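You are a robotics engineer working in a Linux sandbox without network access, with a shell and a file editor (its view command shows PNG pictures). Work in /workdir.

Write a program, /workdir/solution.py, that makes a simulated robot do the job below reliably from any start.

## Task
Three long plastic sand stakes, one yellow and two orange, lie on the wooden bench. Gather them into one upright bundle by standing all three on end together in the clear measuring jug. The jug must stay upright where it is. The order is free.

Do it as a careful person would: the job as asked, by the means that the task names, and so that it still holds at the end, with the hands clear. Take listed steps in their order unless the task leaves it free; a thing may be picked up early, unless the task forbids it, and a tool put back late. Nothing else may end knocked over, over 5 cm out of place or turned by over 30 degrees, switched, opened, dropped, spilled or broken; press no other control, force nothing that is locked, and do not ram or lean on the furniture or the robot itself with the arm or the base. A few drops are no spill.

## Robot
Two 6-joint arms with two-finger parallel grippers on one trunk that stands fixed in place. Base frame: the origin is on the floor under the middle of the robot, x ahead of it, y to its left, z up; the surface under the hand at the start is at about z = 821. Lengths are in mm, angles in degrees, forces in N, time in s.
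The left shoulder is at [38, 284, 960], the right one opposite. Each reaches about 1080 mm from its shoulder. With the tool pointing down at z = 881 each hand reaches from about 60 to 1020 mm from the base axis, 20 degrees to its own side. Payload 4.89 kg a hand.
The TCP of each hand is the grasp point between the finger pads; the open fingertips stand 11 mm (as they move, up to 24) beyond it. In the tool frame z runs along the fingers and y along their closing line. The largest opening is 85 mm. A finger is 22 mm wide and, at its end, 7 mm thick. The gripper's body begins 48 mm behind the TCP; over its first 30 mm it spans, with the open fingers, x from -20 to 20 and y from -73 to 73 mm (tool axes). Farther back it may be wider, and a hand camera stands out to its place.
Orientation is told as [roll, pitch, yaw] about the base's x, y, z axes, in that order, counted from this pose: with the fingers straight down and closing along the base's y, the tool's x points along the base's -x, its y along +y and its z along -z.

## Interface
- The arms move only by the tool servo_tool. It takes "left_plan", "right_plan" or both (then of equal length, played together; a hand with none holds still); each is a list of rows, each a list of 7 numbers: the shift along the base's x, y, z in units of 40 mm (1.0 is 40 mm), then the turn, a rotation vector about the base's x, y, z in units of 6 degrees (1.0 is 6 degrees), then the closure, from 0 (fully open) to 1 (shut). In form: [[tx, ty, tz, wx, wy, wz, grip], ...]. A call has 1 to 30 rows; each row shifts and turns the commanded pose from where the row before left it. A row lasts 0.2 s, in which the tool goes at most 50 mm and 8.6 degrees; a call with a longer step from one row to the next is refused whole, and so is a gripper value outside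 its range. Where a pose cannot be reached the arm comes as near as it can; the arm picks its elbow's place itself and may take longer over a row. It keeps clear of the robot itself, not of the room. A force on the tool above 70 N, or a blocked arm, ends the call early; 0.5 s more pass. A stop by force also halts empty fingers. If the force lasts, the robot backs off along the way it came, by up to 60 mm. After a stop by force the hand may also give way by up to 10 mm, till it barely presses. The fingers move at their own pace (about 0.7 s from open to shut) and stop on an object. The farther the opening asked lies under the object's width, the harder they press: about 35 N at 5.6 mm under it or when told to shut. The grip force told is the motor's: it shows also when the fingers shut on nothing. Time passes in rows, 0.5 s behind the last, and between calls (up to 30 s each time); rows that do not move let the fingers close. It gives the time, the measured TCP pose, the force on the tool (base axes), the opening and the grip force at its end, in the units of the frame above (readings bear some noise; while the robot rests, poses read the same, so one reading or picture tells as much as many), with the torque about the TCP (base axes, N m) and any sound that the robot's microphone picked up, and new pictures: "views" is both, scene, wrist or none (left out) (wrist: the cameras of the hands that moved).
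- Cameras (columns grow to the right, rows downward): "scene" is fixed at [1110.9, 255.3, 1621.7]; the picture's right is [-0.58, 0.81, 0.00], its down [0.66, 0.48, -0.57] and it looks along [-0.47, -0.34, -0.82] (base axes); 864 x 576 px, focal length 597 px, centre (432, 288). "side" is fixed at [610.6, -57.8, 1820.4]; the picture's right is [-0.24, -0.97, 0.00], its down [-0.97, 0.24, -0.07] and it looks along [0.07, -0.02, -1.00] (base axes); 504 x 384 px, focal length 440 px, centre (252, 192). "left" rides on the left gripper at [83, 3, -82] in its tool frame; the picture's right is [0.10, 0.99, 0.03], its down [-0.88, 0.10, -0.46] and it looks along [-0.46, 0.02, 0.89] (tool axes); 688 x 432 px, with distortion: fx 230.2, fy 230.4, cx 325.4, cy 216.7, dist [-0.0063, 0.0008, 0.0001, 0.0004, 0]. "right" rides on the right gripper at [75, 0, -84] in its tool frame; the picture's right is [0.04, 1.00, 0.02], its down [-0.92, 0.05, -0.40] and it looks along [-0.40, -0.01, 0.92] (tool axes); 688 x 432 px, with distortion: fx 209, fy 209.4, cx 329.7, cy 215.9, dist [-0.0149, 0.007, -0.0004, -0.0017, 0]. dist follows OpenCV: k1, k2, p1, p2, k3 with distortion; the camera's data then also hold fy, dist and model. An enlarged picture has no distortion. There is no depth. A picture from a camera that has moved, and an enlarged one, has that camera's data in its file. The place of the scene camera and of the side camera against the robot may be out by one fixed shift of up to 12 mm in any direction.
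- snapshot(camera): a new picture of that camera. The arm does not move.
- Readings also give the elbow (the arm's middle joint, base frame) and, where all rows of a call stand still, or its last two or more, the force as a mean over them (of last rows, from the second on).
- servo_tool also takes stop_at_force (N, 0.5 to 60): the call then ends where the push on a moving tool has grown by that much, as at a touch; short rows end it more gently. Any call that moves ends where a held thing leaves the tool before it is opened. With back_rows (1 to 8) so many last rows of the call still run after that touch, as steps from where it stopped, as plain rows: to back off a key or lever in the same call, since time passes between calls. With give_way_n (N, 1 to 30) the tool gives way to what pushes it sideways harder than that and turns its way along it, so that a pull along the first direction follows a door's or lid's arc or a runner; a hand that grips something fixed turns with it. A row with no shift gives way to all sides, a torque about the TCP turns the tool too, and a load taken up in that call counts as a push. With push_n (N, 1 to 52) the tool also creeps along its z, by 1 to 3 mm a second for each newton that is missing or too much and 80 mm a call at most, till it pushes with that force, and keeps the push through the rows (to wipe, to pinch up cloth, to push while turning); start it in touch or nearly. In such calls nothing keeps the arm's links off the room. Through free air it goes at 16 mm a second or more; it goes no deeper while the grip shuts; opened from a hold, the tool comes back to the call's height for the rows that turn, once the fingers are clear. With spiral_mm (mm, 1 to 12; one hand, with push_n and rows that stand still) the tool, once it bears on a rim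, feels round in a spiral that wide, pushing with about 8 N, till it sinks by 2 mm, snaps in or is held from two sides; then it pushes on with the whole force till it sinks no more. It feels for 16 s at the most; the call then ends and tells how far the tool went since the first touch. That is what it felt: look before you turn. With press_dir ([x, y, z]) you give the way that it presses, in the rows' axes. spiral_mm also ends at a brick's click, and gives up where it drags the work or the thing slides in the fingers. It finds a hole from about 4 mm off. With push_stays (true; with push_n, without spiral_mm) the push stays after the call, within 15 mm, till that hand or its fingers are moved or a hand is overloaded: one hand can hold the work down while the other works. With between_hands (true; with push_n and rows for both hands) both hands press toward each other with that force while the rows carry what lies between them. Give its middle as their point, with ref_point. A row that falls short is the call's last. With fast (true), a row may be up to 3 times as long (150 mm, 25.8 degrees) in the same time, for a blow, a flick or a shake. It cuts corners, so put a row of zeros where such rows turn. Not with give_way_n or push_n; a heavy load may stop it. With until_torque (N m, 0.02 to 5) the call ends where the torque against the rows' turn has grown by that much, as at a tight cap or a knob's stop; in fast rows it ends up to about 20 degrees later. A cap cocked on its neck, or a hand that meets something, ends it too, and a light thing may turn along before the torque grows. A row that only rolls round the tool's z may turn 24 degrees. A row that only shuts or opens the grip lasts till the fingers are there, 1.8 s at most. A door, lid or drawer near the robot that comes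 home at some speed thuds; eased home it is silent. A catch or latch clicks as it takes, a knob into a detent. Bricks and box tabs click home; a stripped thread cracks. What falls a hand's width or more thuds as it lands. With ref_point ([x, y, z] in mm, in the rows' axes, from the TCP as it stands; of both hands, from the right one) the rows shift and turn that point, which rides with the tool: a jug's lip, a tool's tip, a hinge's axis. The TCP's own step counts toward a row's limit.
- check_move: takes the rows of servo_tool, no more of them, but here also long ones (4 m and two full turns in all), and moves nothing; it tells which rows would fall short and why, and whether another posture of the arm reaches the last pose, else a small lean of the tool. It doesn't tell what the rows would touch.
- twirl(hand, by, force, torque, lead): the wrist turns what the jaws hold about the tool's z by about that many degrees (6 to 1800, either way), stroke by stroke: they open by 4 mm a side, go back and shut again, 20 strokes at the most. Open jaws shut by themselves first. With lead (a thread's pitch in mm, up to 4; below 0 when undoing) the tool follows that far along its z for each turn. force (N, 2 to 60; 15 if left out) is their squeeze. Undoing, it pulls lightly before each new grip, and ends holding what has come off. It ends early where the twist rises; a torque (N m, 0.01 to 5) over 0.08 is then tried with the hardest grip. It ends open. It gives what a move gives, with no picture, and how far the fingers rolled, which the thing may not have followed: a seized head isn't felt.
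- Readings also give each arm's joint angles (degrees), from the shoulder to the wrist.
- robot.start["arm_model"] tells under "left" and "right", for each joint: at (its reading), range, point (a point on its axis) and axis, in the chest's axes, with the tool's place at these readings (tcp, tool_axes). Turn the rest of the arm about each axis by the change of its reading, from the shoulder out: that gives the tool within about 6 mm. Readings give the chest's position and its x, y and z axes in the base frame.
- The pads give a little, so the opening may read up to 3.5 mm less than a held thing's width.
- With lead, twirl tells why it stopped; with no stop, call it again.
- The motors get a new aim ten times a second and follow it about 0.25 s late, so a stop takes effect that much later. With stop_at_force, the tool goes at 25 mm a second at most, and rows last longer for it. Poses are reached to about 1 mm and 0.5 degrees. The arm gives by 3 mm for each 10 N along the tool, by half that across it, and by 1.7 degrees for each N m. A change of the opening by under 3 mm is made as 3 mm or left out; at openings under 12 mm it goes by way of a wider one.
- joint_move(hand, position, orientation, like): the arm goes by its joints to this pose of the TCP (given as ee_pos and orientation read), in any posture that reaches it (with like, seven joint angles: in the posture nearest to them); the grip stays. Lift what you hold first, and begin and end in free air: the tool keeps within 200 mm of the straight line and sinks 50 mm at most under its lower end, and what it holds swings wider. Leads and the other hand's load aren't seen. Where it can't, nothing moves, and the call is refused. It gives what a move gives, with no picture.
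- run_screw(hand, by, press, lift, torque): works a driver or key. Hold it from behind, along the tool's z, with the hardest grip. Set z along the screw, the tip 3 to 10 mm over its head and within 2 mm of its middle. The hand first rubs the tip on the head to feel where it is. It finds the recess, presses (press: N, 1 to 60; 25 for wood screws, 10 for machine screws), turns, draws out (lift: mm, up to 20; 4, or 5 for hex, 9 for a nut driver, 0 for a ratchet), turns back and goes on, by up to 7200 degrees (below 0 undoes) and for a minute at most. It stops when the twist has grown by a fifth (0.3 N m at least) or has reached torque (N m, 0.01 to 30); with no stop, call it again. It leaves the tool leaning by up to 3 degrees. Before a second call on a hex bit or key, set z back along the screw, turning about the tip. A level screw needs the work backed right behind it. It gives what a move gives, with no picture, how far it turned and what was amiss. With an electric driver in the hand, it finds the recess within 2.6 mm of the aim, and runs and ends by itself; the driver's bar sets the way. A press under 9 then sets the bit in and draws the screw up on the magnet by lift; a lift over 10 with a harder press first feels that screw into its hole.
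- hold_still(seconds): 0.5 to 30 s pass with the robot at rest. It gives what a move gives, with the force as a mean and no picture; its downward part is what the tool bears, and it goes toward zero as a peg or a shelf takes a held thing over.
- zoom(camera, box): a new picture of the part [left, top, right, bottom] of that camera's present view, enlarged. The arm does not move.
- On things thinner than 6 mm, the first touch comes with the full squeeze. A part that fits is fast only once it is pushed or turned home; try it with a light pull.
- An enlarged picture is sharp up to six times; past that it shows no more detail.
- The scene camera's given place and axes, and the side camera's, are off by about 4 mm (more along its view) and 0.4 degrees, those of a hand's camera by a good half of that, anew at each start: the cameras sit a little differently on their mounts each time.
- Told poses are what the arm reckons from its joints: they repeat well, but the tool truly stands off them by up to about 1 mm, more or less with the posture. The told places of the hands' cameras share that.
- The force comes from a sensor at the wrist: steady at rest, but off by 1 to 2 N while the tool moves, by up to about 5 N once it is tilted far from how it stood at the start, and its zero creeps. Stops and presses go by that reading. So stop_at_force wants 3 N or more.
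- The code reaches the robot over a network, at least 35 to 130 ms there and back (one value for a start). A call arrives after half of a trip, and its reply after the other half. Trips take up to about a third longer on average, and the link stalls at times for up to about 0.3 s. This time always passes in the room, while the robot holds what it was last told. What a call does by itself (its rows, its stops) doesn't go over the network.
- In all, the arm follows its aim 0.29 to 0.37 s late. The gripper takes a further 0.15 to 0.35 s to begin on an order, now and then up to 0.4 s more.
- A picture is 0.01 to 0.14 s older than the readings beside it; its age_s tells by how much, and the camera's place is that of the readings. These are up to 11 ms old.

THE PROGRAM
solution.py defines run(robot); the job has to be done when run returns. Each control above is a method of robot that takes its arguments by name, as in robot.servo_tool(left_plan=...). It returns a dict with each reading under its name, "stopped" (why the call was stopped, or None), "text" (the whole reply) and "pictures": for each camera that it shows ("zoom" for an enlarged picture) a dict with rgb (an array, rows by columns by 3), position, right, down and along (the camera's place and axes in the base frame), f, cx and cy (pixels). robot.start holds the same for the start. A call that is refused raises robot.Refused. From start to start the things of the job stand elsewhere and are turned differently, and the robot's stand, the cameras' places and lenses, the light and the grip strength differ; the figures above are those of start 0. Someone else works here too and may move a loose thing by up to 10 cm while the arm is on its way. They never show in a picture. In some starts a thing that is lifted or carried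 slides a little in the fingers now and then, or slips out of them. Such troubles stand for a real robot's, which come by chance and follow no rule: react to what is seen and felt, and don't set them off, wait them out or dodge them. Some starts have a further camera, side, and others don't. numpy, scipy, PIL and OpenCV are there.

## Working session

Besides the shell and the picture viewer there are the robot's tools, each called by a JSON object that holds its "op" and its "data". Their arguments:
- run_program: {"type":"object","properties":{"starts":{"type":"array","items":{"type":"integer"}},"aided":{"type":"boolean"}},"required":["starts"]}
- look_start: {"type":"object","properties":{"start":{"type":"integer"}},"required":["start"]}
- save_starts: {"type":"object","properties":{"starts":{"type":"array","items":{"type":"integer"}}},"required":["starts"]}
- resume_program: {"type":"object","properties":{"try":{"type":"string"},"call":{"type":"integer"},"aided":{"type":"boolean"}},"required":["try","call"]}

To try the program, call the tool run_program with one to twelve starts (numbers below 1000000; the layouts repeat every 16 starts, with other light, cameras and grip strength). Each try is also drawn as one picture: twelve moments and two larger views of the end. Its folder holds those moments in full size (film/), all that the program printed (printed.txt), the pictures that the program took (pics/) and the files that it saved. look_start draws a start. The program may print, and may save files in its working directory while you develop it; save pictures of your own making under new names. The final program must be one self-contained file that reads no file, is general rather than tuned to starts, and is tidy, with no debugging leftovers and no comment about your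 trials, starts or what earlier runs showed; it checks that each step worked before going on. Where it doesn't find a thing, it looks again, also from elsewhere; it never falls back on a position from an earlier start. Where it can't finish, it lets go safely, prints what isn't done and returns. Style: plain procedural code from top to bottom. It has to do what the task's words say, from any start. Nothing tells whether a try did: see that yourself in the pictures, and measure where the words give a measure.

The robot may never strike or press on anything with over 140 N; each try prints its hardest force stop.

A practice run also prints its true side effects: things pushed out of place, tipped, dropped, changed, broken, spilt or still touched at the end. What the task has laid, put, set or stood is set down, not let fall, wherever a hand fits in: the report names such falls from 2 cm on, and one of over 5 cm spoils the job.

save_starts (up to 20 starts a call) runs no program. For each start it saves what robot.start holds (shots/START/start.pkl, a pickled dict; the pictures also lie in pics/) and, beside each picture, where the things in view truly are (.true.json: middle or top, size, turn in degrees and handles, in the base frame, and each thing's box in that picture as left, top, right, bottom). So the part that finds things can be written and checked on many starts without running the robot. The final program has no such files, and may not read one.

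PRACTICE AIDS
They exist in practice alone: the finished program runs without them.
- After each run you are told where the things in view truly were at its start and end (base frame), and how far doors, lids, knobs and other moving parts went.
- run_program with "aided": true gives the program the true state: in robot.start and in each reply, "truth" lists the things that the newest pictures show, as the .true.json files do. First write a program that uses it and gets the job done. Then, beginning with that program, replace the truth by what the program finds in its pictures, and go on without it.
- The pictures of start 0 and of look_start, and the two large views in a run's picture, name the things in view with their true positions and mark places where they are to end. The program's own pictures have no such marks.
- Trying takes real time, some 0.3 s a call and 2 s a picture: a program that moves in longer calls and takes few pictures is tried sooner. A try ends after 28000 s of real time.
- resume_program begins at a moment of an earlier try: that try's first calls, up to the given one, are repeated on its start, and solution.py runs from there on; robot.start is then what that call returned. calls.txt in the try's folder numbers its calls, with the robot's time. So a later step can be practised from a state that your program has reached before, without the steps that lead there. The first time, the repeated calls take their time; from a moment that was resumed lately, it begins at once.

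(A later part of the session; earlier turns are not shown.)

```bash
def clearance(world, hand, poses, balls, ignore=None, floor=-10.0):
    """The least room that hand, load and wrist keep in these poses; -1 if any pose is out of reach
    or brings a part lower than floor above the bench."""
    points, axes = poses[0].reshape(-1, 3), poses[1].reshape(-1, 3, 3)
    if not reachable(hand, (points, axes), 5.0).all():
        return -1.0
    centre, across, link = wrist(hand, points, axes[..., 2])
    joints = [centre - WRIST_LINK * link + ARM_SIDE[hand] * offset * across for offset in (0, ARM_OFFSET)]
    centres = np.hstack([points[:, None] + balls[:, :3] @ axes.transpose(0, 2, 1), np.stack(joints, 1)])
    radii = np.append(balls[:, 3], (70, 70))
    if np.min(centres[..., 2] - radii) < world["bench"] + floor or min(j[:, 2].min() for j in joints) < world["bench"] + 100:
        return -1.0
    idle = watch_pose(world, other_hand(hand))
    to_idle = segment_distance(centres, idle[0] - 60 * idle[1][:, 2], idle[0] - 300 * idle[1][:, 2]) - 105
    return float(np.min(np.minimum(obstacle_distance(world, centres, ignore), to_idle) - radii))


def path_clearance(world, hand, path, balls, ignore=None, floor=-10.0):
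    return min(clearance(world, hand, between(hand, a, b, 15.0), balls, ignore, floor) for a, b in zip(path, path[1:]))


def route(world, hand, start, goal, balls, ignore=None):
    """A way from start to goal: up, across above everything on the bench, and down. None if there is none."""
    least = min(4.0, *(clearance(world, hand, pose, balls, ignore) - 1 for pose in (start, goal)))
    for first, last in sorted(itertools.product((230, 290, 350, 410), repeat=2), key=sum):
        up, over = (raised(hand, pose, max(world["bench"] + height * world["size"] - pose[0][2], 0))
                    for pose, height in ((start, first), (goal, last)))
        if (path_clearance(world, hand, [up, over], balls, ignore, CLUTTER_HEIGHT * world["size"]) > 22
                and min(path_clearance(world, hand, leg, balls, ignore) for leg in ([start, up], [over, goal])) > least):
            return [up, over, goal]
    return None


def unproven(world, pose, balls):
    """The share of the hand's lower parts behind which no camera has seen bare bench."""
    low = balls[(balls[:, 2] > -110) & (balls[:, 2] < 0)]
    rim = np.vstack([0.8 * heading(np.arange(0, 360, 90)) - 0.6 * UP, -UP])
    points = placed(pose, low[:, :3])[:, None] + (low[:, 3, None, None] + 3) * rim
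    return np.mean(np.max([sample(view["wood"], project(view, points)) for view in world["views"]], 0) < 0.6)


def other_hand(hand):
    return HANDS[hand == HANDS[0]]


def aimed(point, pitch, yaw):
    """The tool tipped up from straight down by pitch, toward yaw, with its camera trailing."""
    return np.array(point, float), turn(UP, yaw) @ turn((0, 1, 0), -pitch) @ np.diag([-1.0, 1.0, -1.0])


def watch_pose(world, hand):
    """Where a hand waits, out of the other's way, with its camera on the jug."""
    yaw = -55 * ARM_SIDE[hand]
    return within_reach(hand, aimed(world["watched"] - 410 * heading(yaw) + 350 * UP, 58, yaw))


# ---------------------------------------------------------------- planning

def grasp_pose(hand, stake, grip, bench):
    """The tool's pose for a grip on a lying stake, or None where the last joint can't turn that far.
    The grip tells its place along the stake, the camera's side, and the hand's lean along and across."""
    along, flip, tilt, roll = grip
    axes = stake["pose"][1] @ turn((1, 0, 0), roll) @ turn((0, 1, 0), tilt) @ turn(UP, flip) @ np.diag([1.0, -1.0, -1.0])
    target = placed(stake["pose"], np.array([along * stake["size"], 0, 0]))
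    height = bench + grip_height(axes, grip, stake["size"]) - target[2]
    pose = target + axes[:, 2] * height / axes[2, 2], axes
    return twisted(hand, pose[0], axes[:, 2], twist_of(hand, pose))


def grip_height(axes, grip, size):
    """The TCP's height over the bench: fingertips just clear of it at the head, and of the blade at the rib."""
    return fingertip_drop(axes, 28 * size) + 1.2 if grip[0] == 0 else fingertip_drop(axes, 4) + 4 * size + 1.5


def grasp_options(world, stake, grips):
    """Those grips that a hand can reach and lift from, as (cost, hand, grip, pose), the best first."""
    options, balls = [], hand_balls(PICK_GAP)
    for hand, grip in itertools.product(HANDS, grips):
        pose = grasp_pose(hand, stake, grip, world["bench"])
        if reachable(hand, pose):
            room = path_clearance(world, hand, [raised(hand, pose, 200), raised(hand, pose, 70), pose], balls, stake)
            if room > 5:
                cost = (0.25 * abs(grip[2] - 8) + 0.6 * abs(grip[3]) + 1.5 * max(16 - room, 0)
                        + 150 * unproven(world, pose, balls) + 0.01 * np.linalg.norm(pose[0] - ARM_BASE[hand]))
                options.append((cost, hand, grip, pose))
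    return sorted(options, key=lambda option: option[0])


def in_hand(stake, pose):
    return dict(stake, pose=compose(inverse(pose), stake["pose"]))


def stances(world):
    """Ways for one more stake to stand in the jug, as arrays: its point, where it rests on the rim, and a cost.
    It should lean steadily on the rim, with its weight well inside the jug's foot, right beside the others."""
    jug, size = world["jug"], world["size"]
    x, y, angle = lattice(*[np.arange(-30, 31, 6)] * 2, np.arange(-180, 180, 5)).T
    feet = np.stack([x, y, 0 * x + JUG_FLOOR], -1) * jug["size"]
    rests = (heading(angle) * (JUG_RIM - JUG_WALL - 3) + JUG_HEIGHT * UP) * jug["size"]
    axes = unit(rests - feet)
    lean = np.degrees(np.arccos(axes[:, 2]))
    askew = abs((bearing(axes) - angle + 180) % 360 - 180)
    overhang = np.linalg.norm((feet + 100 * size * axes)[:, :2], axis=1) / jug["size"]
    cost = abs(lean - 18) + 0.15 * askew + 1.5 * np.maximum(overhang - 39, 0) + 0.04 * abs(angle)
    heads = jug["foot"] + feet - STAKE_POINT[0] * size * axes
    for stake in world["standing"]:
        cost += 0.4 * np.linalg.norm(heads - stake["pose"][0], axis=1) / len(world["standing"])
    steady = (lean > 12) & (lean < 26) & (askew < 24) & (np.hypot(x, y) < 32)
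    return jug["foot"] + feet[steady], jug["foot"] + rests[steady], cost[steady]


def plan_release(world, hand, held, twist, ignore=None):
    """The cheapest way to stand the held stake in the jug: (cost, pose above it, pose in it), or None."""
    feet, rests, stance_cost = stances(world)
    point = placed(held["pose"], STAKE_POINT * held["size"])
    spine = held["pose"][1][:, 0]
    side = unit(np.cross(UP, spine))
    own_axes = np.stack([spine, side, np.cross(spine, side)], -1)
    radial = bearing(world["jug"]["foot"] - ARM_BASE[hand])
    options = []
    for short, swing in itertools.product((9, 17, 27), range(-45, 46, 15)):
        axis = unit(rests - feet - short * unit((rests - feet) * (1, 1, 0)))
        side = unit(np.cross(heading(radial + swing), axis))
        axes = np.stack([axis, side, np.cross(axis, side)], -1) @ own_axes.T
        poses = feet - axes @ point, axes
        sideways = abs((bearing(axis) - radial - swing + 180) % 360 - 180)
        cost = (stance_cost + 0.2 * short + 0.05 * abs(swing) + 0.08 * sideways + 0.3 * np.maximum(sideways - 45, 0)
                + 0.01 * abs(twist_of(hand, poses) - twist))
        options += [(cost[i], poses[0][i], axes[i]) for i in np.flatnonzero(reachable(hand, poses) & (sideways < 100))]
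    gap = 28 * held["size"] + 12
    balls, bare, best = hand_balls(gap, held)[:-1], hand_balls(gap), None
    balls[len(bare):, 3] -= 1
    for cost, *pose in sorted(options, key=lambda option: option[0])[:2500]:
        if best and cost > best[0]:
            break
        room = stake_room(world, pose, held)
        if room < 0:
            continue
        cost += max(6 - room, 0)
        room = clearance(world, hand, pose, bare, ignore)
        cost += 1.5 * max(12 - room, 0)
        if room > 4 and (not best or cost < best[0]):
            above = raised(hand, pose, (JUG_HEIGHT + 28) * world["jug"]["size"], point)
            way = between(hand, above, pose, 20.0)
            if clearance(world, hand, way, bare, ignore) > 4 and min(stake_room(world, p, held) for p in zip(*way)) > -3:
                best = cost, above, tuple(pose)
    return best


def stake_room(world, pose, held):
    """The room between the held stake and those that stand in the jug."""
    spine = placed(compose(pose, held["pose"]), np.linspace((0, 0, 0), 0.9 * STAKE_POINT, 10) * held["size"])
    widths = np.array([27] + [20] * 9) * held["size"]
    rooms = [segment_distance(spine, s["pose"][0], placed(s["pose"], STAKE_POINT * (0.9, 0, 0) * s["size"])) - widths
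             for s in world["standing"]]
    return np.min(rooms) if rooms else 50.0


def show_pose(world, hand, above):
    """Where the held stake is looked at: beside the jug, over the bench, as it will enter."""
    return within_reach(hand, (above[0] + (0, 130 * ARM_SIDE[hand], 0), above[1]))


def plan_insertion(world, stake):
    """The cheapest way to take this stake by its head and stand it in the jug, or None."""
    best = None
    grips = itertools.product([0], [0], (-8, 0, 8, 16), (0, -8, 8))
    for cost, hand, grip, pose in grasp_options(world, stake, grips):
        if best and cost > best["grasp cost"] + 2.5:
            break
        held = in_hand(stake, pose)
        release = plan_release(world, hand, held, twist_of(hand, pose), stake)
        if release and (not best or cost + release[0] < best["cost"]):
            if route(world, hand, raised(hand, pose, 40), show_pose(world, hand, release[1]), hand_balls(28, held), stake):
                best = {"stake": stake, "hand": hand, "grip": grip, "goal": show_pose(world, hand, release[1]),
                        "grasp cost": cost, "cost": cost + release[0]}
    return best


def free_places(world, stake):
    """Where the stake could lie on bare bench, handy for the jug; as stakes, the handiest first."""
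    bench, size = world["bench"], stake["size"]
    grid = plane_grid(MAP_X, MAP_Y, bench)
    own = segment_distance(grid, stake["pose"][0], placed(stake["pose"], STAKE_POINT * size)) < 28
    wood, colour = (top_view(world["views"], key, grid) for key in ("wood", stake["colour"]))
    room = MAP_STEP * ndimage.distance_transform_edt(np.pad(wood + own * colour > 0.4, 1))[1:-1, 1:-1]
    room = np.minimum(room, obstacle_distance(world, grid + 8 * UP, stake)).astype(np.float32)
    places = lattice(MAP_X[::8], MAP_Y[::12], range(0, 360, 30))
    spines = places[:, None] + heading(places[:, 2])[:, None] * np.linspace(-100, 100, 9)[:, None] * size
    margin = sample(room, (spines[..., 1::-1] - (MAP_Y[0], MAP_X[0])) / MAP_STEP).min(-1)
    to_jug = np.linalg.norm(spines[..., :2] - world["jug"]["foot"][:2], axis=-1)
    to_arm = np.min([np.linalg.norm(spines[:, -1, :2] - base[:2], axis=-1) for base in ARM_BASE.values()], 0)
    cost = abs(to_jug[:, -1] - 230) + 0.5 * to_arm - 3 * np.minimum(margin, 50)
    order = [i for i in np.argsort(cost) if margin[i] > 18 and to_jug[i].min() > 110 and to_jug[i, -1] > 170]
    return [dict(stake, pose=lying_pose(*places[i], bench, size), place=places[i]) for i in order]


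def plan_shift(world, stake):
    """For a stake that can't go straight to the jug: a way to lay it where it can. None if there is none."""
    places = free_places(world, stake)
    others = [s for s in world["lying"] if s is not stake]
    grips = itertools.product((-70, 0, -110, -145), (0, 180), (0, -15, 15), (0, -8, 8))
    handy = {}
    for cost, hand, grip, pose in grasp_options(world, stake, grips)[:30]:
        balls = hand_balls(PICK_GAP, in_hand(stake, pose))
        for i, place in enumerate(places[:300]):
            goal = grasp_pose(hand, place, grip, world["bench"])
            if not handy.get(i, len(handy) < 8) or not reachable(hand, goal) or clearance(world, hand, goal, balls, stake) < 15:
                continue
            if i not in handy:
                handy[i] = plan_insertion(dict(world, lying=others + [place]), place) is not None
            if handy[i] and route(world, hand, raised(hand, pose, 40), raised(hand, goal, 40), balls, stake):
                return {"stake": stake, "hand": hand, "grip": grip, "goal": raised(hand, goal, 40), "lay": goal,
                        "grasp cost": cost, "cost": cost}
    return None


def plan_next(world):
    """What to do next: the easiest insertion, unless a stake had better be laid elsewhere first."""
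    plans = [plan for plan in (plan_insertion(world, stake) for stake in world["lying"]) if plan]
    best = min(plans, key=lambda plan: plan["cost"], default=None)
    if best and best["grasp cost"] < 35:
        return best
    for stake in world["lying"]:
        shift = plan_shift(world, stake)
        if shift and (not best or shift["grasp cost"] < best["grasp cost"] - 15):
            return shift
    return best
E
cat > parts/3_act.py <<'E'


# ---------------------------------------------------------------- moving

def tool_pose(world, hand):
    now = world["now"]
    axes = Rotation.from_euler("xyz", now[hand + "_orientation"], degrees=True).as_matrix()
    return np.array(now[hand + "_ee_pos"], float), axes @ np.diag([-1.0, 1.0, -1.0])


def rows_for(world, hand, path, step):
    """The servo rows that take a hand through these poses."""
    rows, last = [], tool_pose(world, hand)
    for goal in path:
        for pose in zip(*between(hand, last, goal, step)):
            shift, spin = pose[0] - last[0], Rotation.from_matrix(pose[1] @ last[1].T).as_rotvec(degrees=True)
            parts = int(np.ceil(max(np.linalg.norm(shift) / 48, np.linalg.norm(spin) / 8.4) - 0.001))
            rows += [np.append(shift / 40, spin / 6) / parts for _ in range(parts)]
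            last = pose
    return rows


def move(world, paths, step=36.0, rest=1, **options):
    """Take each hand through its poses. True if all of them got to the end."""
    plans = {hand: rows_for(world, hand, path, step) for hand, path in paths.items()}
    count = max(map(len, plans.values())) + rest
    for hand, rows in plans.items():
        closure = float(np.clip(1 - world["gap"][hand] / FULL_GAP, 0, 1))
        plans[hand] = [row.tolist() + [closure] for row in rows + [np.zeros(6)] * (count - len(rows))]
    for first in range(0, count, 30):
        part = {hand + "_plan": rows[first:first + 30] for hand, rows in plans.items()}
        world["now"] = world["robot"].servo_tool(**part, **options)
        if world["now"]["stopped"]:
            return False
    return all(np.linalg.norm(tool_pose(world, hand)[0] - path[-1][0]) < 8 for hand, path in paths.items() if path)


def set_gap(world, hand, gap):
    """Open or close the fingers, and give the opening at which they come to rest."""
    world["gap"][hand] = gap
    for rest in (6, 4, 4):
        move(world, {hand: []}, rest=rest)
        if abs(finger_gap(world, hand) - gap) < 3 or (gap == 0 and world["now"][hand + "_grasp_force"] > 10):
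            break
    return finger_gap(world, hand)


def finger_gap(world, hand):
    return world["now"][hand + "_finger_gap"]


def feel_down(world, hand, by):
    """Lower the tool slowly by this much at most. True if it touched something."""
    point, axes = tool_pose(world, hand)
    move(world, {hand: [(point - by * UP, axes)]}, step=1.2, stop_at_force=4)
    return bool(world["now"]["stopped"])


def travel(world, hand, goal, held=None, ignore=None):
    """Take a hand, and the stake it holds, to a pose by a clear way."""
    path = route(world, hand, tool_pose(world, hand), goal, hand_balls(finger_gap(world, hand), held), ignore)
    return bool(path) and move(world, {hand: path})


def rise(world, hand):
    """Take a hand straight up, till it is above everything on the bench."""
    pose = tool_pose(world, hand)
    missing = world["bench"] + 330 * world["size"] - pose[0][2]
    if missing > 30:
        move(world, {hand: [raised(hand, pose, min(missing, 70)), raised(hand, pose, missing)]})


def withdraw(world):
    """Both hands to where they wait, open."""
    for hand in HANDS:
        rise(world, hand)
        world["gap"][hand] = FULL_GAP
    world["watched"] = world["jug"]["foot"]
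    move(world, {hand: [watch_pose(world, hand)] for hand in HANDS})


# ---------------------------------------------------------------- looking

def bench_strip(height):
    return lattice(np.arange(700, 880, 12), np.arange(-600, 600, 12), [height])


def view_of(world, picture, camera):
    picture = dict(picture, position=picture["position"] + world["shifts"].get(camera, 0))
    return analyse(picture, camera, bench_strip(world["bench"]))


def look(world, camera):
    return view_of(world, world["robot"].snapshot(camera=camera)["pictures"][camera], camera)


def look_closely(world, camera, point, radius):
    """An enlarged view of the space around a point; the plain view if the point is outside it."""
    wide = look(world, camera)
    pixels = project(wide, point + radius * np.array([wide["right"], -wide["right"], wide["down"], -wide["down"]]))
    low, high = (np.clip(corner, 0, wide["lit"].shape[::-1]).astype(int) for corner in (pixels.min(0), pixels.max(0)))
    if np.min(high - low) < 30:
        return wide
    reply = world["robot"].zoom(camera=camera, box=low.tolist() + high.tolist())
    return view_of(world, reply["pictures"]["zoom"], camera)


def survey(world):
    """Look over the bench with both hands, from other places each time, and find the stakes and the jug."""
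    forward, sideways, pitch = ((700, 0, 8), (780, 60, 14), (660, -60, 20))[world["surveys"] % 3]
    world["surveys"] += 1
    height = world["bench"] + 320
    for hand in HANDS:
        if world["jug"]:
            rise(world, hand)
        world["gap"][hand] = FULL_GAP
    views, fixed = [], []
    for left, right in ((440, -130), (130, -440)):
        move(world, {hand: [within_reach(hand, aimed((forward, y + sideways, height), pitch, 0))]
                     for hand, y in zip(HANDS, (left, right))})
        views += [look(world, hand) for hand in HANDS]
        fixed.append(look(world, "scene"))
    first_time = not world["shifts"]
    if first_time:
        world["bench"] = find_bench_height(views, world["bench"] - 160, world["bench"] + 130)
        views = [view_of(world, view, view["camera"]) for view in views]
        unhindered = view_of(world, world["robot"].start["pictures"]["scene"], "scene")
        world["shifts"]["scene"] = find_camera_shift(unhindered, views, world["bench"])
        fixed = [view_of(world, view, "scene") for view in fixed]
    world["views"] = views = views + fixed
    world["lying"] = [stake for colour in sorted(set(COLOURS))
                      for stake in find_lying(views, colour, COLOURS.count(colour), world["bench"], world["size"], world["sized"])]
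    if world["lying"] and not world["sized"]:
        world["size"], world["sized"] = float(np.median([stake["size"] for stake in world["lying"]])), True
    return find_jug(views, world["bench"], world["size"])


def inspect_jug(world):
    """From the waiting poses, measure the jug and see what stands in it. False if it isn't there."""
    withdraw(world)
    foot = world["jug"]["foot"]
    views = [look_closely(world, camera, foot + 90 * UP, 170) for camera in HANDS + ("scene",)]
    jug = find_jug(views, world["bench"], world["jug"]["size"], foot)
    if jug["strength"] < 0.2:
        return False
    world["jug"] = dict(jug, handle=find_handle(views, jug))
    world["standing"] = find_standing(views, jug, world["size"])
    return True


def take_stock(world):
    """Find everything anew. False if the jug doesn't show from any of the places tried."""
    for _ in range(3):
        guess = survey(world)
        if world["jug"] and inspect_jug(world):
            return True
        world["jug"] = guess
        if inspect_jug(world):
            return True
    return False


def measure_hold(world, hand, held, views, rolls=(0,)):
    """How the stake sits in the fingers now, or None if the pictures don't show it there."""
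    tool = tool_pose(world, hand)

    def slid(v):
        axes = turn((0, 1, 0), v[3]) @ turn(UP, v[4]) @ held["pose"][1] @ turn((1, 0, 0), v[5])
        return held["pose"][0] + v[:3], axes

    def model(v):
        return compose(tool, slid(v)), held["size"]

    def coloured(v):
        cover = stake_cover(views, held["colour"], *model(v))
        return np.mean(cover[0] / (cover[1] + 50)) - 0.001 * abs(v[3])
    sag = max(range(-30, 91, 3), key=lambda a: coloured(np.array([0, 0, 0, a, 0, 0]))) if len(views) > 1 else 0
    values, match = fit_stake(views, held["colour"], model, [np.array([0, 0, 0, sag, 0, roll]) for roll in rolls],
                              (3, 2, 3, 2, 2, 5), (0.002, 0.002, 0.002, 0.0005, 0.0005, 0.004))
    return dict(held, pose=slid(values), match=match) if match > 0.5 else None


# ---------------------------------------------------------------- the steps of the job

def pick_up(world, plan):
    """Take the stake from the bench. Gives it as it sits in the hand, or None with the fingers open."""
    hand, grip, stake = plan["hand"], plan["grip"], plan["stake"]
    planned = grasp_pose(hand, stake, grip, world["bench"])
    set_gap(world, hand, PICK_GAP)
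    if not travel(world, hand, raised(hand, planned, 70), ignore=stake):
        return None
    seen = fit_lying([look(world, hand)], stake["colour"], [stake["place"]], world["bench"], world["size"], True)
    if seen["match"] < 0.55 or np.linalg.norm(seen["pose"][0] - stake["pose"][0]) > 18:
        print("The", stake["colour"], "stake is not where it was.")
        return None
    point, axes = grasp_pose(hand, seen, grip, world["bench"])
    twist = twist_of(hand, planned)
    point, axes = twisted(hand, point, axes[:, 2], twist + (twist_of(hand, (point, axes)) - twist + 180) % 360 - 180)
    if not move(world, {hand: [(point + 30 * UP, axes), (point + 6 * UP, axes)]}, stop_at_force=6):
        return None
    floor = world["bench"]
    if feel_down(world, hand, 20):
        floor = tool_pose(world, hand)[0][2] - fingertip_drop(axes, finger_gap(world, hand))
    pose = np.append(point[:2], floor + grip_height(axes, grip, stake["size"])), axes
    move(world, {hand: [pose]})
    gap = set_gap(world, hand, 0)
    seen = dict(seen, pose=lying_pose(*seen["place"], floor, seen["size"]))
    expected = in_hand(seen, tool_pose(world, hand))
    on_side = 11 < gap / seen["size"] < 20
    held = measure_hold(world, hand, expected, [look(world, hand)], (90, -90) if on_side else (0, 180))
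    if grip[0] != 0:
        return held or expected
    if not held or not 11 < gap / seen["size"] < 34 or np.linalg.norm(held["pose"][0] - expected["pose"][0]) > 10:
        print("The fingers missed the head of the", stake["colour"], "stake.")
        set_gap(world, hand, PICK_GAP)
        return None
    return held


def carry(world, plan, held):
    """Lift the stake and take it to the plan's goal. True if it is still in the fingers there."""
    hand = plan["hand"]
    gap = finger_gap(world, hand)
    return (move(world, {hand: [raised(hand, tool_pose(world, hand), 40)]}, step=14.0)
            and travel(world, hand, plan["goal"], held) and finger_gap(world, hand) > gap - 6)


def lay_down(world, hand, pose):
    """Set the held stake down on the bench and let go."""
    if move(world, {hand: [(pose[0] + 8 * UP, pose[1])]}, stop_at_force=6):
        feel_down(world, hand, 16)
    set_gap(world, hand, PICK_GAP)


def stand_in_jug(world, hand, held):
    """Check stake and jug once more, lower the stake till its point meets the jug's floor, and let go."""
    watcher = other_hand(hand)
    middle = placed(compose(tool_pose(world, hand), held["pose"]), STAKE_MIDDLE * held["size"])
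    held = measure_hold(world, hand, held, [look(world, hand), look_closely(world, watcher, middle, 160)])
    if not held:
        return False
    views = [look_closely(world, camera, world["jug"]["foot"] + 90 * UP, 170) for camera in (watcher, "scene")]
    jug = find_jug(views, world["bench"], world["jug"]["size"], world["jug"]["foot"])
    if jug["strength"] < 0.2:
        return False
    if np.linalg.norm(jug["foot"] - world["jug"]["foot"]) > 12:
        world["jug"] = dict(jug, handle=find_handle(views, jug))
        world["standing"] = find_standing(views, jug, world["size"])
    release = plan_release(world, hand, held, twist_of(hand, tool_pose(world, hand)))
    if not release:
        return False
    _, above, (point, axes) = release
    gap = finger_gap(world, hand)
    if not move(world, {hand: [above]}, step=20.0):
        return False
    if move(world, {hand: [(point + 12 * UP, axes)]}, stop_at_force=6):
        feel_down(world, hand, 24)
    if tool_pose(world, hand)[0][2] > point[2] + 20 or finger_gap(world, hand) < gap - 6:
        return False
    set_gap(world, hand, gap + 13)
    point, axes = tool_pose(world, hand)
    move(world, {hand: [(point - 35 * axes[:, 2] + 10 * UP, axes)]}, step=8.0)
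    return True


def run(robot):
    start = robot.start
    world = {"robot": robot, "now": start, "gap": dict.fromkeys(HANDS, FULL_GAP), "shifts": {}, "surveys": 0,
             "bench": np.mean([start[hand + "_ee_pos"][2] for hand in HANDS]) - 270,
             "size": 1.0, "sized": False, "jug": None, "lying": [], "standing": []}
    if not take_stock(world):
        print("Not done: the jug was not found.")
        return
    for _ in range(10):
        if len(world["standing"]) == len(COLOURS):
            break
        plan = plan_next(world)
        held = plan and pick_up(world, plan)
        if held:
            world["lying"] = [stake for stake in world["lying"] if stake is not plan["stake"]]
            count = len(world["standing"])
            if carry(world, plan, held):
                if "lay" in plan:
                    lay_down(world, plan["hand"], plan["lay"])
                elif stand_in_jug(world, plan["hand"], held):
                    if inspect_jug(world) and len(world["standing"]) > count:
                        continue
                else:
                    print("insertion failed")
                    return
        take_stock(world)
    print(len(world["standing"]), "stakes stand in the jug.")
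E
cat > parts/9_dev.py <<'E'


# ======== DEV
import time as _time, pickle as _pickle
np.set_printoptions(precision=1, suppress=True, linewidth=200)
_W = {}
_LOG = []
def _log(*a):
    t = _W['w']['now']['time'] if 'w' in _W else 0
    with open('log.txt', 'a') as f: print('[%d %.0fs]' % (len(_LOG), t), *a, file=f)
def _truth():
    for r in _LOG[::-1]:
        if r[2].get('truth'):
            return ' '.join('%s%s y%s t%s' % (t['name'][-5:], [int(c) for c in t.get('centre', t.get('top'))], t['yaw'], t.get('tilt')) for t in r[2]['truth'] if t['name'] in ('sand stake', 'jug'))
    return ''
def _st(s):
    return '%s mid%s yaw%.0f lean%.0f s%.3f m%.2f' % (s['colour'], placed(s['pose'], STAKE_MIDDLE * s['size']), bearing(s['pose'][1][:, 0]), np.degrees(np.arccos(s['pose'][1][2, 0])), s['size'], s['match'])
def _wrap(name, show):
    f = globals()[name]
    def g(*a, **k):
        if a and isinstance(a[0], dict) and 'robot' in a[0]: _W.setdefault('w', a[0])
        t = _time.process_time(); r = f(*a, **k); s = show(r, *a, **k)
        if s: _log(name, s, '(%.1f)' % (_time.process_time() - t))
        return r
    globals()[name] = g
_wrap('find_jug', lambda r, *a: '%s s%.3f str%.2f lead%.2f' % (r['foot'], r['size'], r['strength'], r.get('lead', 0)))
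_wrap('find_handle', lambda r, *a: str(r))
_wrap('fit_lying', lambda r, *a: _st(r))
_wrap('find_standing', lambda r, *a: ' | '.join(map(_st, r)) + '\n     TRUE ' + _truth())
_wrap('survey', lambda r, w: 'bench %.1f size %.3f lying %d' % (w['bench'], w['size'], len(w['lying'])))
_wrap('plan_next', lambda r, w: r and '%s %s %s cost %.1f/%.1f %s' % (r['hand'], r['stake']['place'], r['grip'], r['grasp cost'], r['cost'], 'LAY' if 'lay' in r else '') or 'NONE')
_wrap('measure_hold', lambda r, w, h, held, *a: (r and 'd%s axis %s rib %s gap %.1f %s' % (r['pose'][0] - held['pose'][0], np.degrees(r['pose'][1][:, 0] - held['pose'][1][:, 0]), r['pose'][1][:, 2], finger_gap(w, h), _st(dict(r, pose=compose(tool_pose(w, h), r['pose'])))) or 'NONE') + '\n     TRUE ' + _truth())
_wrap('feel_down', lambda r, w, h, *a: '%s %s F%s' % (r, w['now'][h + '_ee_pos'], w['now'][h + '_force']))
_wrap('move', lambda r, w, paths, **k: None if r or k.get('step', 9) < 2 else 'SHORT %s %s' % (w['now']['stopped'], [(h, tool_pose(w, h)[0], p[-1][0] if p else 0, finger_gap(w, h)) for h, p in paths.items()]) + '\n     TRUE ' + _truth())
_wrap('travel', lambda r, *a, **k: None if r else 'FAILED')
for _n in ('pick_up', 'carry', 'stand_in_jug'): _wrap(_n, lambda r, *a: 'ok' if r else 'FAILED')
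class _Rob:
    def __init__(s, r): s.r = r; s.start = r.start
    def __getattr__(s, n):
        def f(**k):
            r = getattr(s.r, n)(**k); _LOG.append((n, k, {a: b for a, b in r.items() if a != 'pictures'}))
            snd = [l for l in r['text'].split('\n') if 'sound' in l or 'heard' in l]
            if snd: _log('SOUND', snd)
            return r
        return getattr(s.r, n) if n == 'Refused' else f
_run = run
def run(robot):
    try: _run(_Rob(robot))
    finally: _pickle.dump(_LOG, open('calls.pkl', 'wb'))
E
cat > build.sh <<'E'
cat parts/1_see.py parts/2_plan.py parts/3_act.py > clean.py
if [ "$1" = final ]; then cp clean.py solution.py; else cat clean.py parts/9_dev.py $2 > solution.py; fi
python3 -c "import solution"
E
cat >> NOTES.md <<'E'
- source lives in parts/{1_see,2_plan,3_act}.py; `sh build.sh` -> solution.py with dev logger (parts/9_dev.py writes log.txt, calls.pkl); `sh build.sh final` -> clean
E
sh build.sh; cat > t_plan.py <<'E'
import sys,time
from clean import *
import clean
from util import truth
np.set_printoptions(precision=0, suppress=True, linewidth=200)
clean.unproven=lambda *a:0
def sim(st,jug,verbose=True):
    z=st[0]['foot_top_z'][0]; S=st[0]['size'][0]/200
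    w={'bench':z,'size':S,'jug':{'foot':np.array([*jug['top'][:2],z]),'size':S,'handle':jug['yaw']},'standing':[]}
    w['watched']=w['jug']['foot']
    w['lying']=[{'colour':'o','size':S,'place':np.array([*t['centre'][:2],t['yaw']]),'pose':lying_pose(*t['centre'][:2],t['yaw'],z,S)} for t in st]
    o=''
    while w['lying']:
        t0=time.time()
        ps=[p for p in (plan_insertion(w,s) for s in w['lying']) if p]
        if not ps: o+=' STUCK %s'%[s['place'] for s in w['lying']]; break
        p=min(ps,key=lambda p:p['cost']); h=p['hand']; s=p['stake']
        g=grasp_pose(h,s,p['grip'],z); held=in_hand(s,g)
        if not route(w,h,watch_pose(w,h),raised(h,g,70),hand_balls(54),s): o+=' NOROUTE'
        w['lying']=[x for x in w['lying'] if x is not s]
        c,above,pose=plan_release(w,h,held,twist_of(h,g))
        sp=compose(pose,held['pose']); foot=placed(sp,STAKE_POINT*S); f=foot-w['jug']['foot']; d=unit(sp[1][:,0]*(1,1,0))
        t=-f@d+np.sqrt((f@d)**2-f[:2]@f[:2]+(51*S)**2); ax=unit(d*t+140*S*UP)
        sd=unit(np.cross(UP,ax)); room=clearance(w,h,pose,hand_balls(40))
        w['standing'].append({'size':S,'pose':(foot+192.5*S*ax,np.stack([ax,sd,np.cross(ax,sd)],-1))})
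        o+='\n   %s %s cost %.0f/%.0f twist %.0f>%.0f foot %s az %.0f lean %.0f>%.0f head %s heading %.0f room %.0f t%.1f'%(h,p['grip'],p['grasp cost'],p['cost'],twist_of(h,g),twist_of(h,pose),f[:2],bearing(d),np.degrees(np.arccos(sp[1][2,0])),np.degrees(np.arccos(ax[2])),(f+192.5*S*ax)[:2],bearing(pose[1][:,2]),room,time.time()-t0)
    return o
if __name__=='__main__':
    for s in map(int,sys.argv[1:]): print(s,sim(*truth(s)))
E
python3 t_plan.py $(seq 0 15)
```

```text
0 
   left (0, 0, 8, 0) cost 7/13 twist -100>-168 foot [ 6. -6.] az -45 lean 14>17 head [ 42. -42.] heading -45 room 34 t1.0
   right (0, 0, 8, 0) cost 7/30 twist 57>-159 foot [-11. -17.] az -31 lean 13>19 head [ 38. -46.] heading -21 room 21 t1.1
   left (0, 0, 8, 0) cost 9/32 twist 131>-158 foot [17. 11.] az -59 lean 13>19 head [ 46. -38.] heading -60 room 16 t0.8
1 
   right (0, 0, 8, 0) cost 7/13 twist 25>166 foot [6. 6.] az 33 lean 14>17 head [51. 35.] heading 37 room 35 t1.1
   right (0, 0, 8, 0) cost 8/29 twist -53>164 foot [ 12. -17.] az 39 lean 13>19 head [59. 20.] heading 36 room 13 t2.4
   left (0, 0, 8, 0) cost 8/35 twist -96>158 foot [-17.  17.] az 12 lean 14>23 head [55. 32.] heading 4 room 21 t1.3
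2 
   right (0, 0, 8, 0) cost 7/12 twist -107>-169 foot [6. 0.] az 0 lean 15>18 head [61.  0.] heading -3 room 33 t0.9
   left (0, 0, 8, 0) cost 8/30 twist 95>157 foot [ -6. -23.] az 18 lean 14>23 head [62. -1.] heading 10 room 25 t1.3
   left (0, 0, 8, 0) cost 7/30 twist -89>-172 foot [-6. 23.] az -22 lean 14>24 head [62. -5.] heading -52 room 14 t0.8
3 
   left (0, 0, 8, 0) cost 7/12 twist 53>169 foot [6. 0.] az 6 lean 15>18 head [61.  5.] heading 5 room 34 t0.9
   left (0, 0, 8, 0) cost 7/29 twist -54>-170 foot [-6. 23.] az -18 lean 14>23 head [62.  1.] heading -42 room 16 t1.3
   right (0, 0, 8, 0) cost 7/29 twist 71>172 foot [ -6. -23.] az 22 lean 14>24 head [62.  5.] heading 50 room 17 t0.8
4 
   right (0, 0, 8, 0) cost 6/11 twist -103>-169 foot [6. 0.] az -11 lean 15>18 head [ 60. -11.] heading -15 room 33 t0.8
   left (0, 0, 8, 0) cost 8/31 twist -144>-167 foot [ 0. 23.] az -28 lean 13>22 head [ 61. -10.] heading -72 room 14 t1.0
   right (0, 0, -8, -8) cost 17/43 twist -145>-171 foot [-11. -17.] az -13 lean 19>21 head [ 53. -32.] heading 32 room 21 t0.6
5 
   left (0, 0, 8, 0) cost 8/12 twist 153>169 foot [6. 0.] az -0 lean 15>18 head [67. -0.] heading -0 room 37 t0.8
   left (0, 0, 8, 0) cost 8/29 twist 170>157 foot [ -6. -25.] az 18 lean 14>23 head [67. -1.] heading 14 room 25 t0.9
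   right (0, 0, 8, 0) cost 8/31 twist 136>-157 foot [-6. 25.] az -18 lean 14>23 head [67.  1.] heading -13 room 25 t0.7
6 
   left (0, 0, 8, 0) cost 7/12 twist 118>169 foot [6. 0.] az -0 lean 15>18 head [61. -0.] heading 4 room 33 t0.8
   left (0, 0, 8, 0) cost 8/29 twist -168>-172 foot [-6. 22.] az -18 lean 13>23 head [61.  1.] heading -43 room 21 t0.8
   left (0, 0, 16, -8) cost 28/48 twist 94>152 foot [ -6. -22.] az 18 lean 13>23 head [61. -1.] heading 19 room 30 t0.6
7 
   right (0, 0, 8, 0) cost 7/12 twist 118>167 foot [6. 6.] az 45 lean 15>17 head [49. 49.] heading 47 room 39 t0.7
   left (0, 0, 0, 0) cost 11/33 twist 171>168 foot [-13.  19.] az 26 lean 11>19 head [48. 49.] heading 16 room 26 t0.8
   left (0, 0, 8, 0) cost 8/39 twist -140>154 foot [-13.  -6.] az 45 lean 16>24 head [47. 54.] heading 13 room 19 t0.9
8 
   left (0, 0, 8, 0) cost 8/13 twist 127>169 foot [6. 0.] az -0 lean 15>18 head [62. -0.] heading 3 room 34 t0.6
   right (0, 0, -8, 0) cost 13/40 twist 99>-172 foot [-12. -17.] az -0 lean 18>23 head [ 61. -18.] heading 35 room 23 t0.5 STUCK [array([675., 259., -69.])]
9 
   left (0, 0, 8, 0) cost 7/12 twist 95>169 foot [6. 0.] az -0 lean 15>18 head [60. -0.] heading 4 room 33 t0.8
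   left (0, 0, 0, 0) cost 11/30 twist -172>-171 foot [-6. 22.] az -18 lean 13>23 head [61.  1.] heading -27 room 25 t0.9
   right (0, 0, 8, 0) cost 7/29 twist 90>172 foot [ -6. -22.] az 22 lean 14>24 head [61.  5.] heading 48 room 15 t0.8
10 
   right (0, 0, 8, 0) cost 6/11 twist 91>167 foot [6. 6.] az 33 lean 15>17 head [57. 39.] heading 35 room 39 t0.8
   left (0, 0, 8, 0) cost 7/32 twist -7>159 foot [-13.  19.] az 17 lean 12>21 head [57. 41.] heading 6 room 26 t0.9
   left (0, 0, -8, -8) cost 25/54 twist -132>167 foot [  0. -19.] az 40 lean 15>23 head [63. 33.] heading 6 room 12 t0.6
11 
   left (0, 0, 8, 0) cost 7/12 twist 137>169 foot [6. 0.] az -6 lean 16>18 head [68. -6.] heading -7 room 38 t1.0
   right (0, 0, 8, 0) cost 7/29 twist -100>-157 foot [-6. 25.] az -18 lean 15>23 head [69.  1.] heading -21 room 25 t1.1
   left (0, 0, -8, 0) cost 11/37 twist -124>171 foot [ -6. -25.] az 18 lean 15>23 head [69. -1.] heading 8 room 16 t0.6
12 
   left (0, 0, 8, 0) cost 7/13 twist -4>168 foot [6. 0.] az -6 lean 15>18 head [59. -5.] heading -9 room 32 t0.9
   left (0, 0, 8, 0) cost 7/29 twist 47>172 foot [-6. 22.] az -18 lean 13>23 head [60.  1.] heading -7 room 22 t1.4
   left (0, 0, 8, 0) cost 8/31 twist -138>157 foot [ -6. -22.] az 18 lean 13>23 head [60. -1.] heading 6 room 26 t0.9
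13 
   right (0, 0, 8, 0) cost 6/12 twist -29>-169 foot [ 6. -0.] az -6 lean 15>18 head [67. -6.] heading -5 room 37 t1.0
   left (0, 0, 8, 0) cost 6/30 twist -30>167 foot [-12. -19.] az 4 lean 15>24 head [ 68. -14.] heading -4 room 21 t1.6
   left (0, 0, 8, 0) cost 7/29 twist 2>-171 foot [ 0. 25.] az -28 lean 14>22 head [ 67. -11.] heading -50 room 16 t1.1
14 
   left (0, 0, 8, 0) cost 8/12 twist -172>-172 foot [ 6. -6.] az -33 lean 14>17 head [ 51. -35.] heading -28 room 33 t0.9
   left (0, 0, 8, 0) cost 7/26 twist -134>-166 foot [11. 17.] az -39 lean 13>19 head [ 58. -20.] heading -44 room 16 t1.2
   right (0, 0, 8, 0) cost 8/32 twist -115>-159 foot [-17. -17.] az -12 lean 14>23 head [ 54. -32.] heading -10 room 23 t0.9
15 
   left (0, 0, 8, 0) cost 8/13 twist 172>167 foot [6. 0.] az 0 lean 15>18 head [60.  0.] heading -3 room 32 t0.9
   right (0, 0, 8, 0) cost 8/29 twist 149>170 foot [ -6. -22.] az 18 lean 13>23 head [61. -1.] heading 42 room 21 t1.1
   left (0, 0, 8, 0) cost 7/30 twist 13>171 foot [-11.  17.] az -12 lean 15>25 head [62.  2.] heading -1 room 22 t0.9
```

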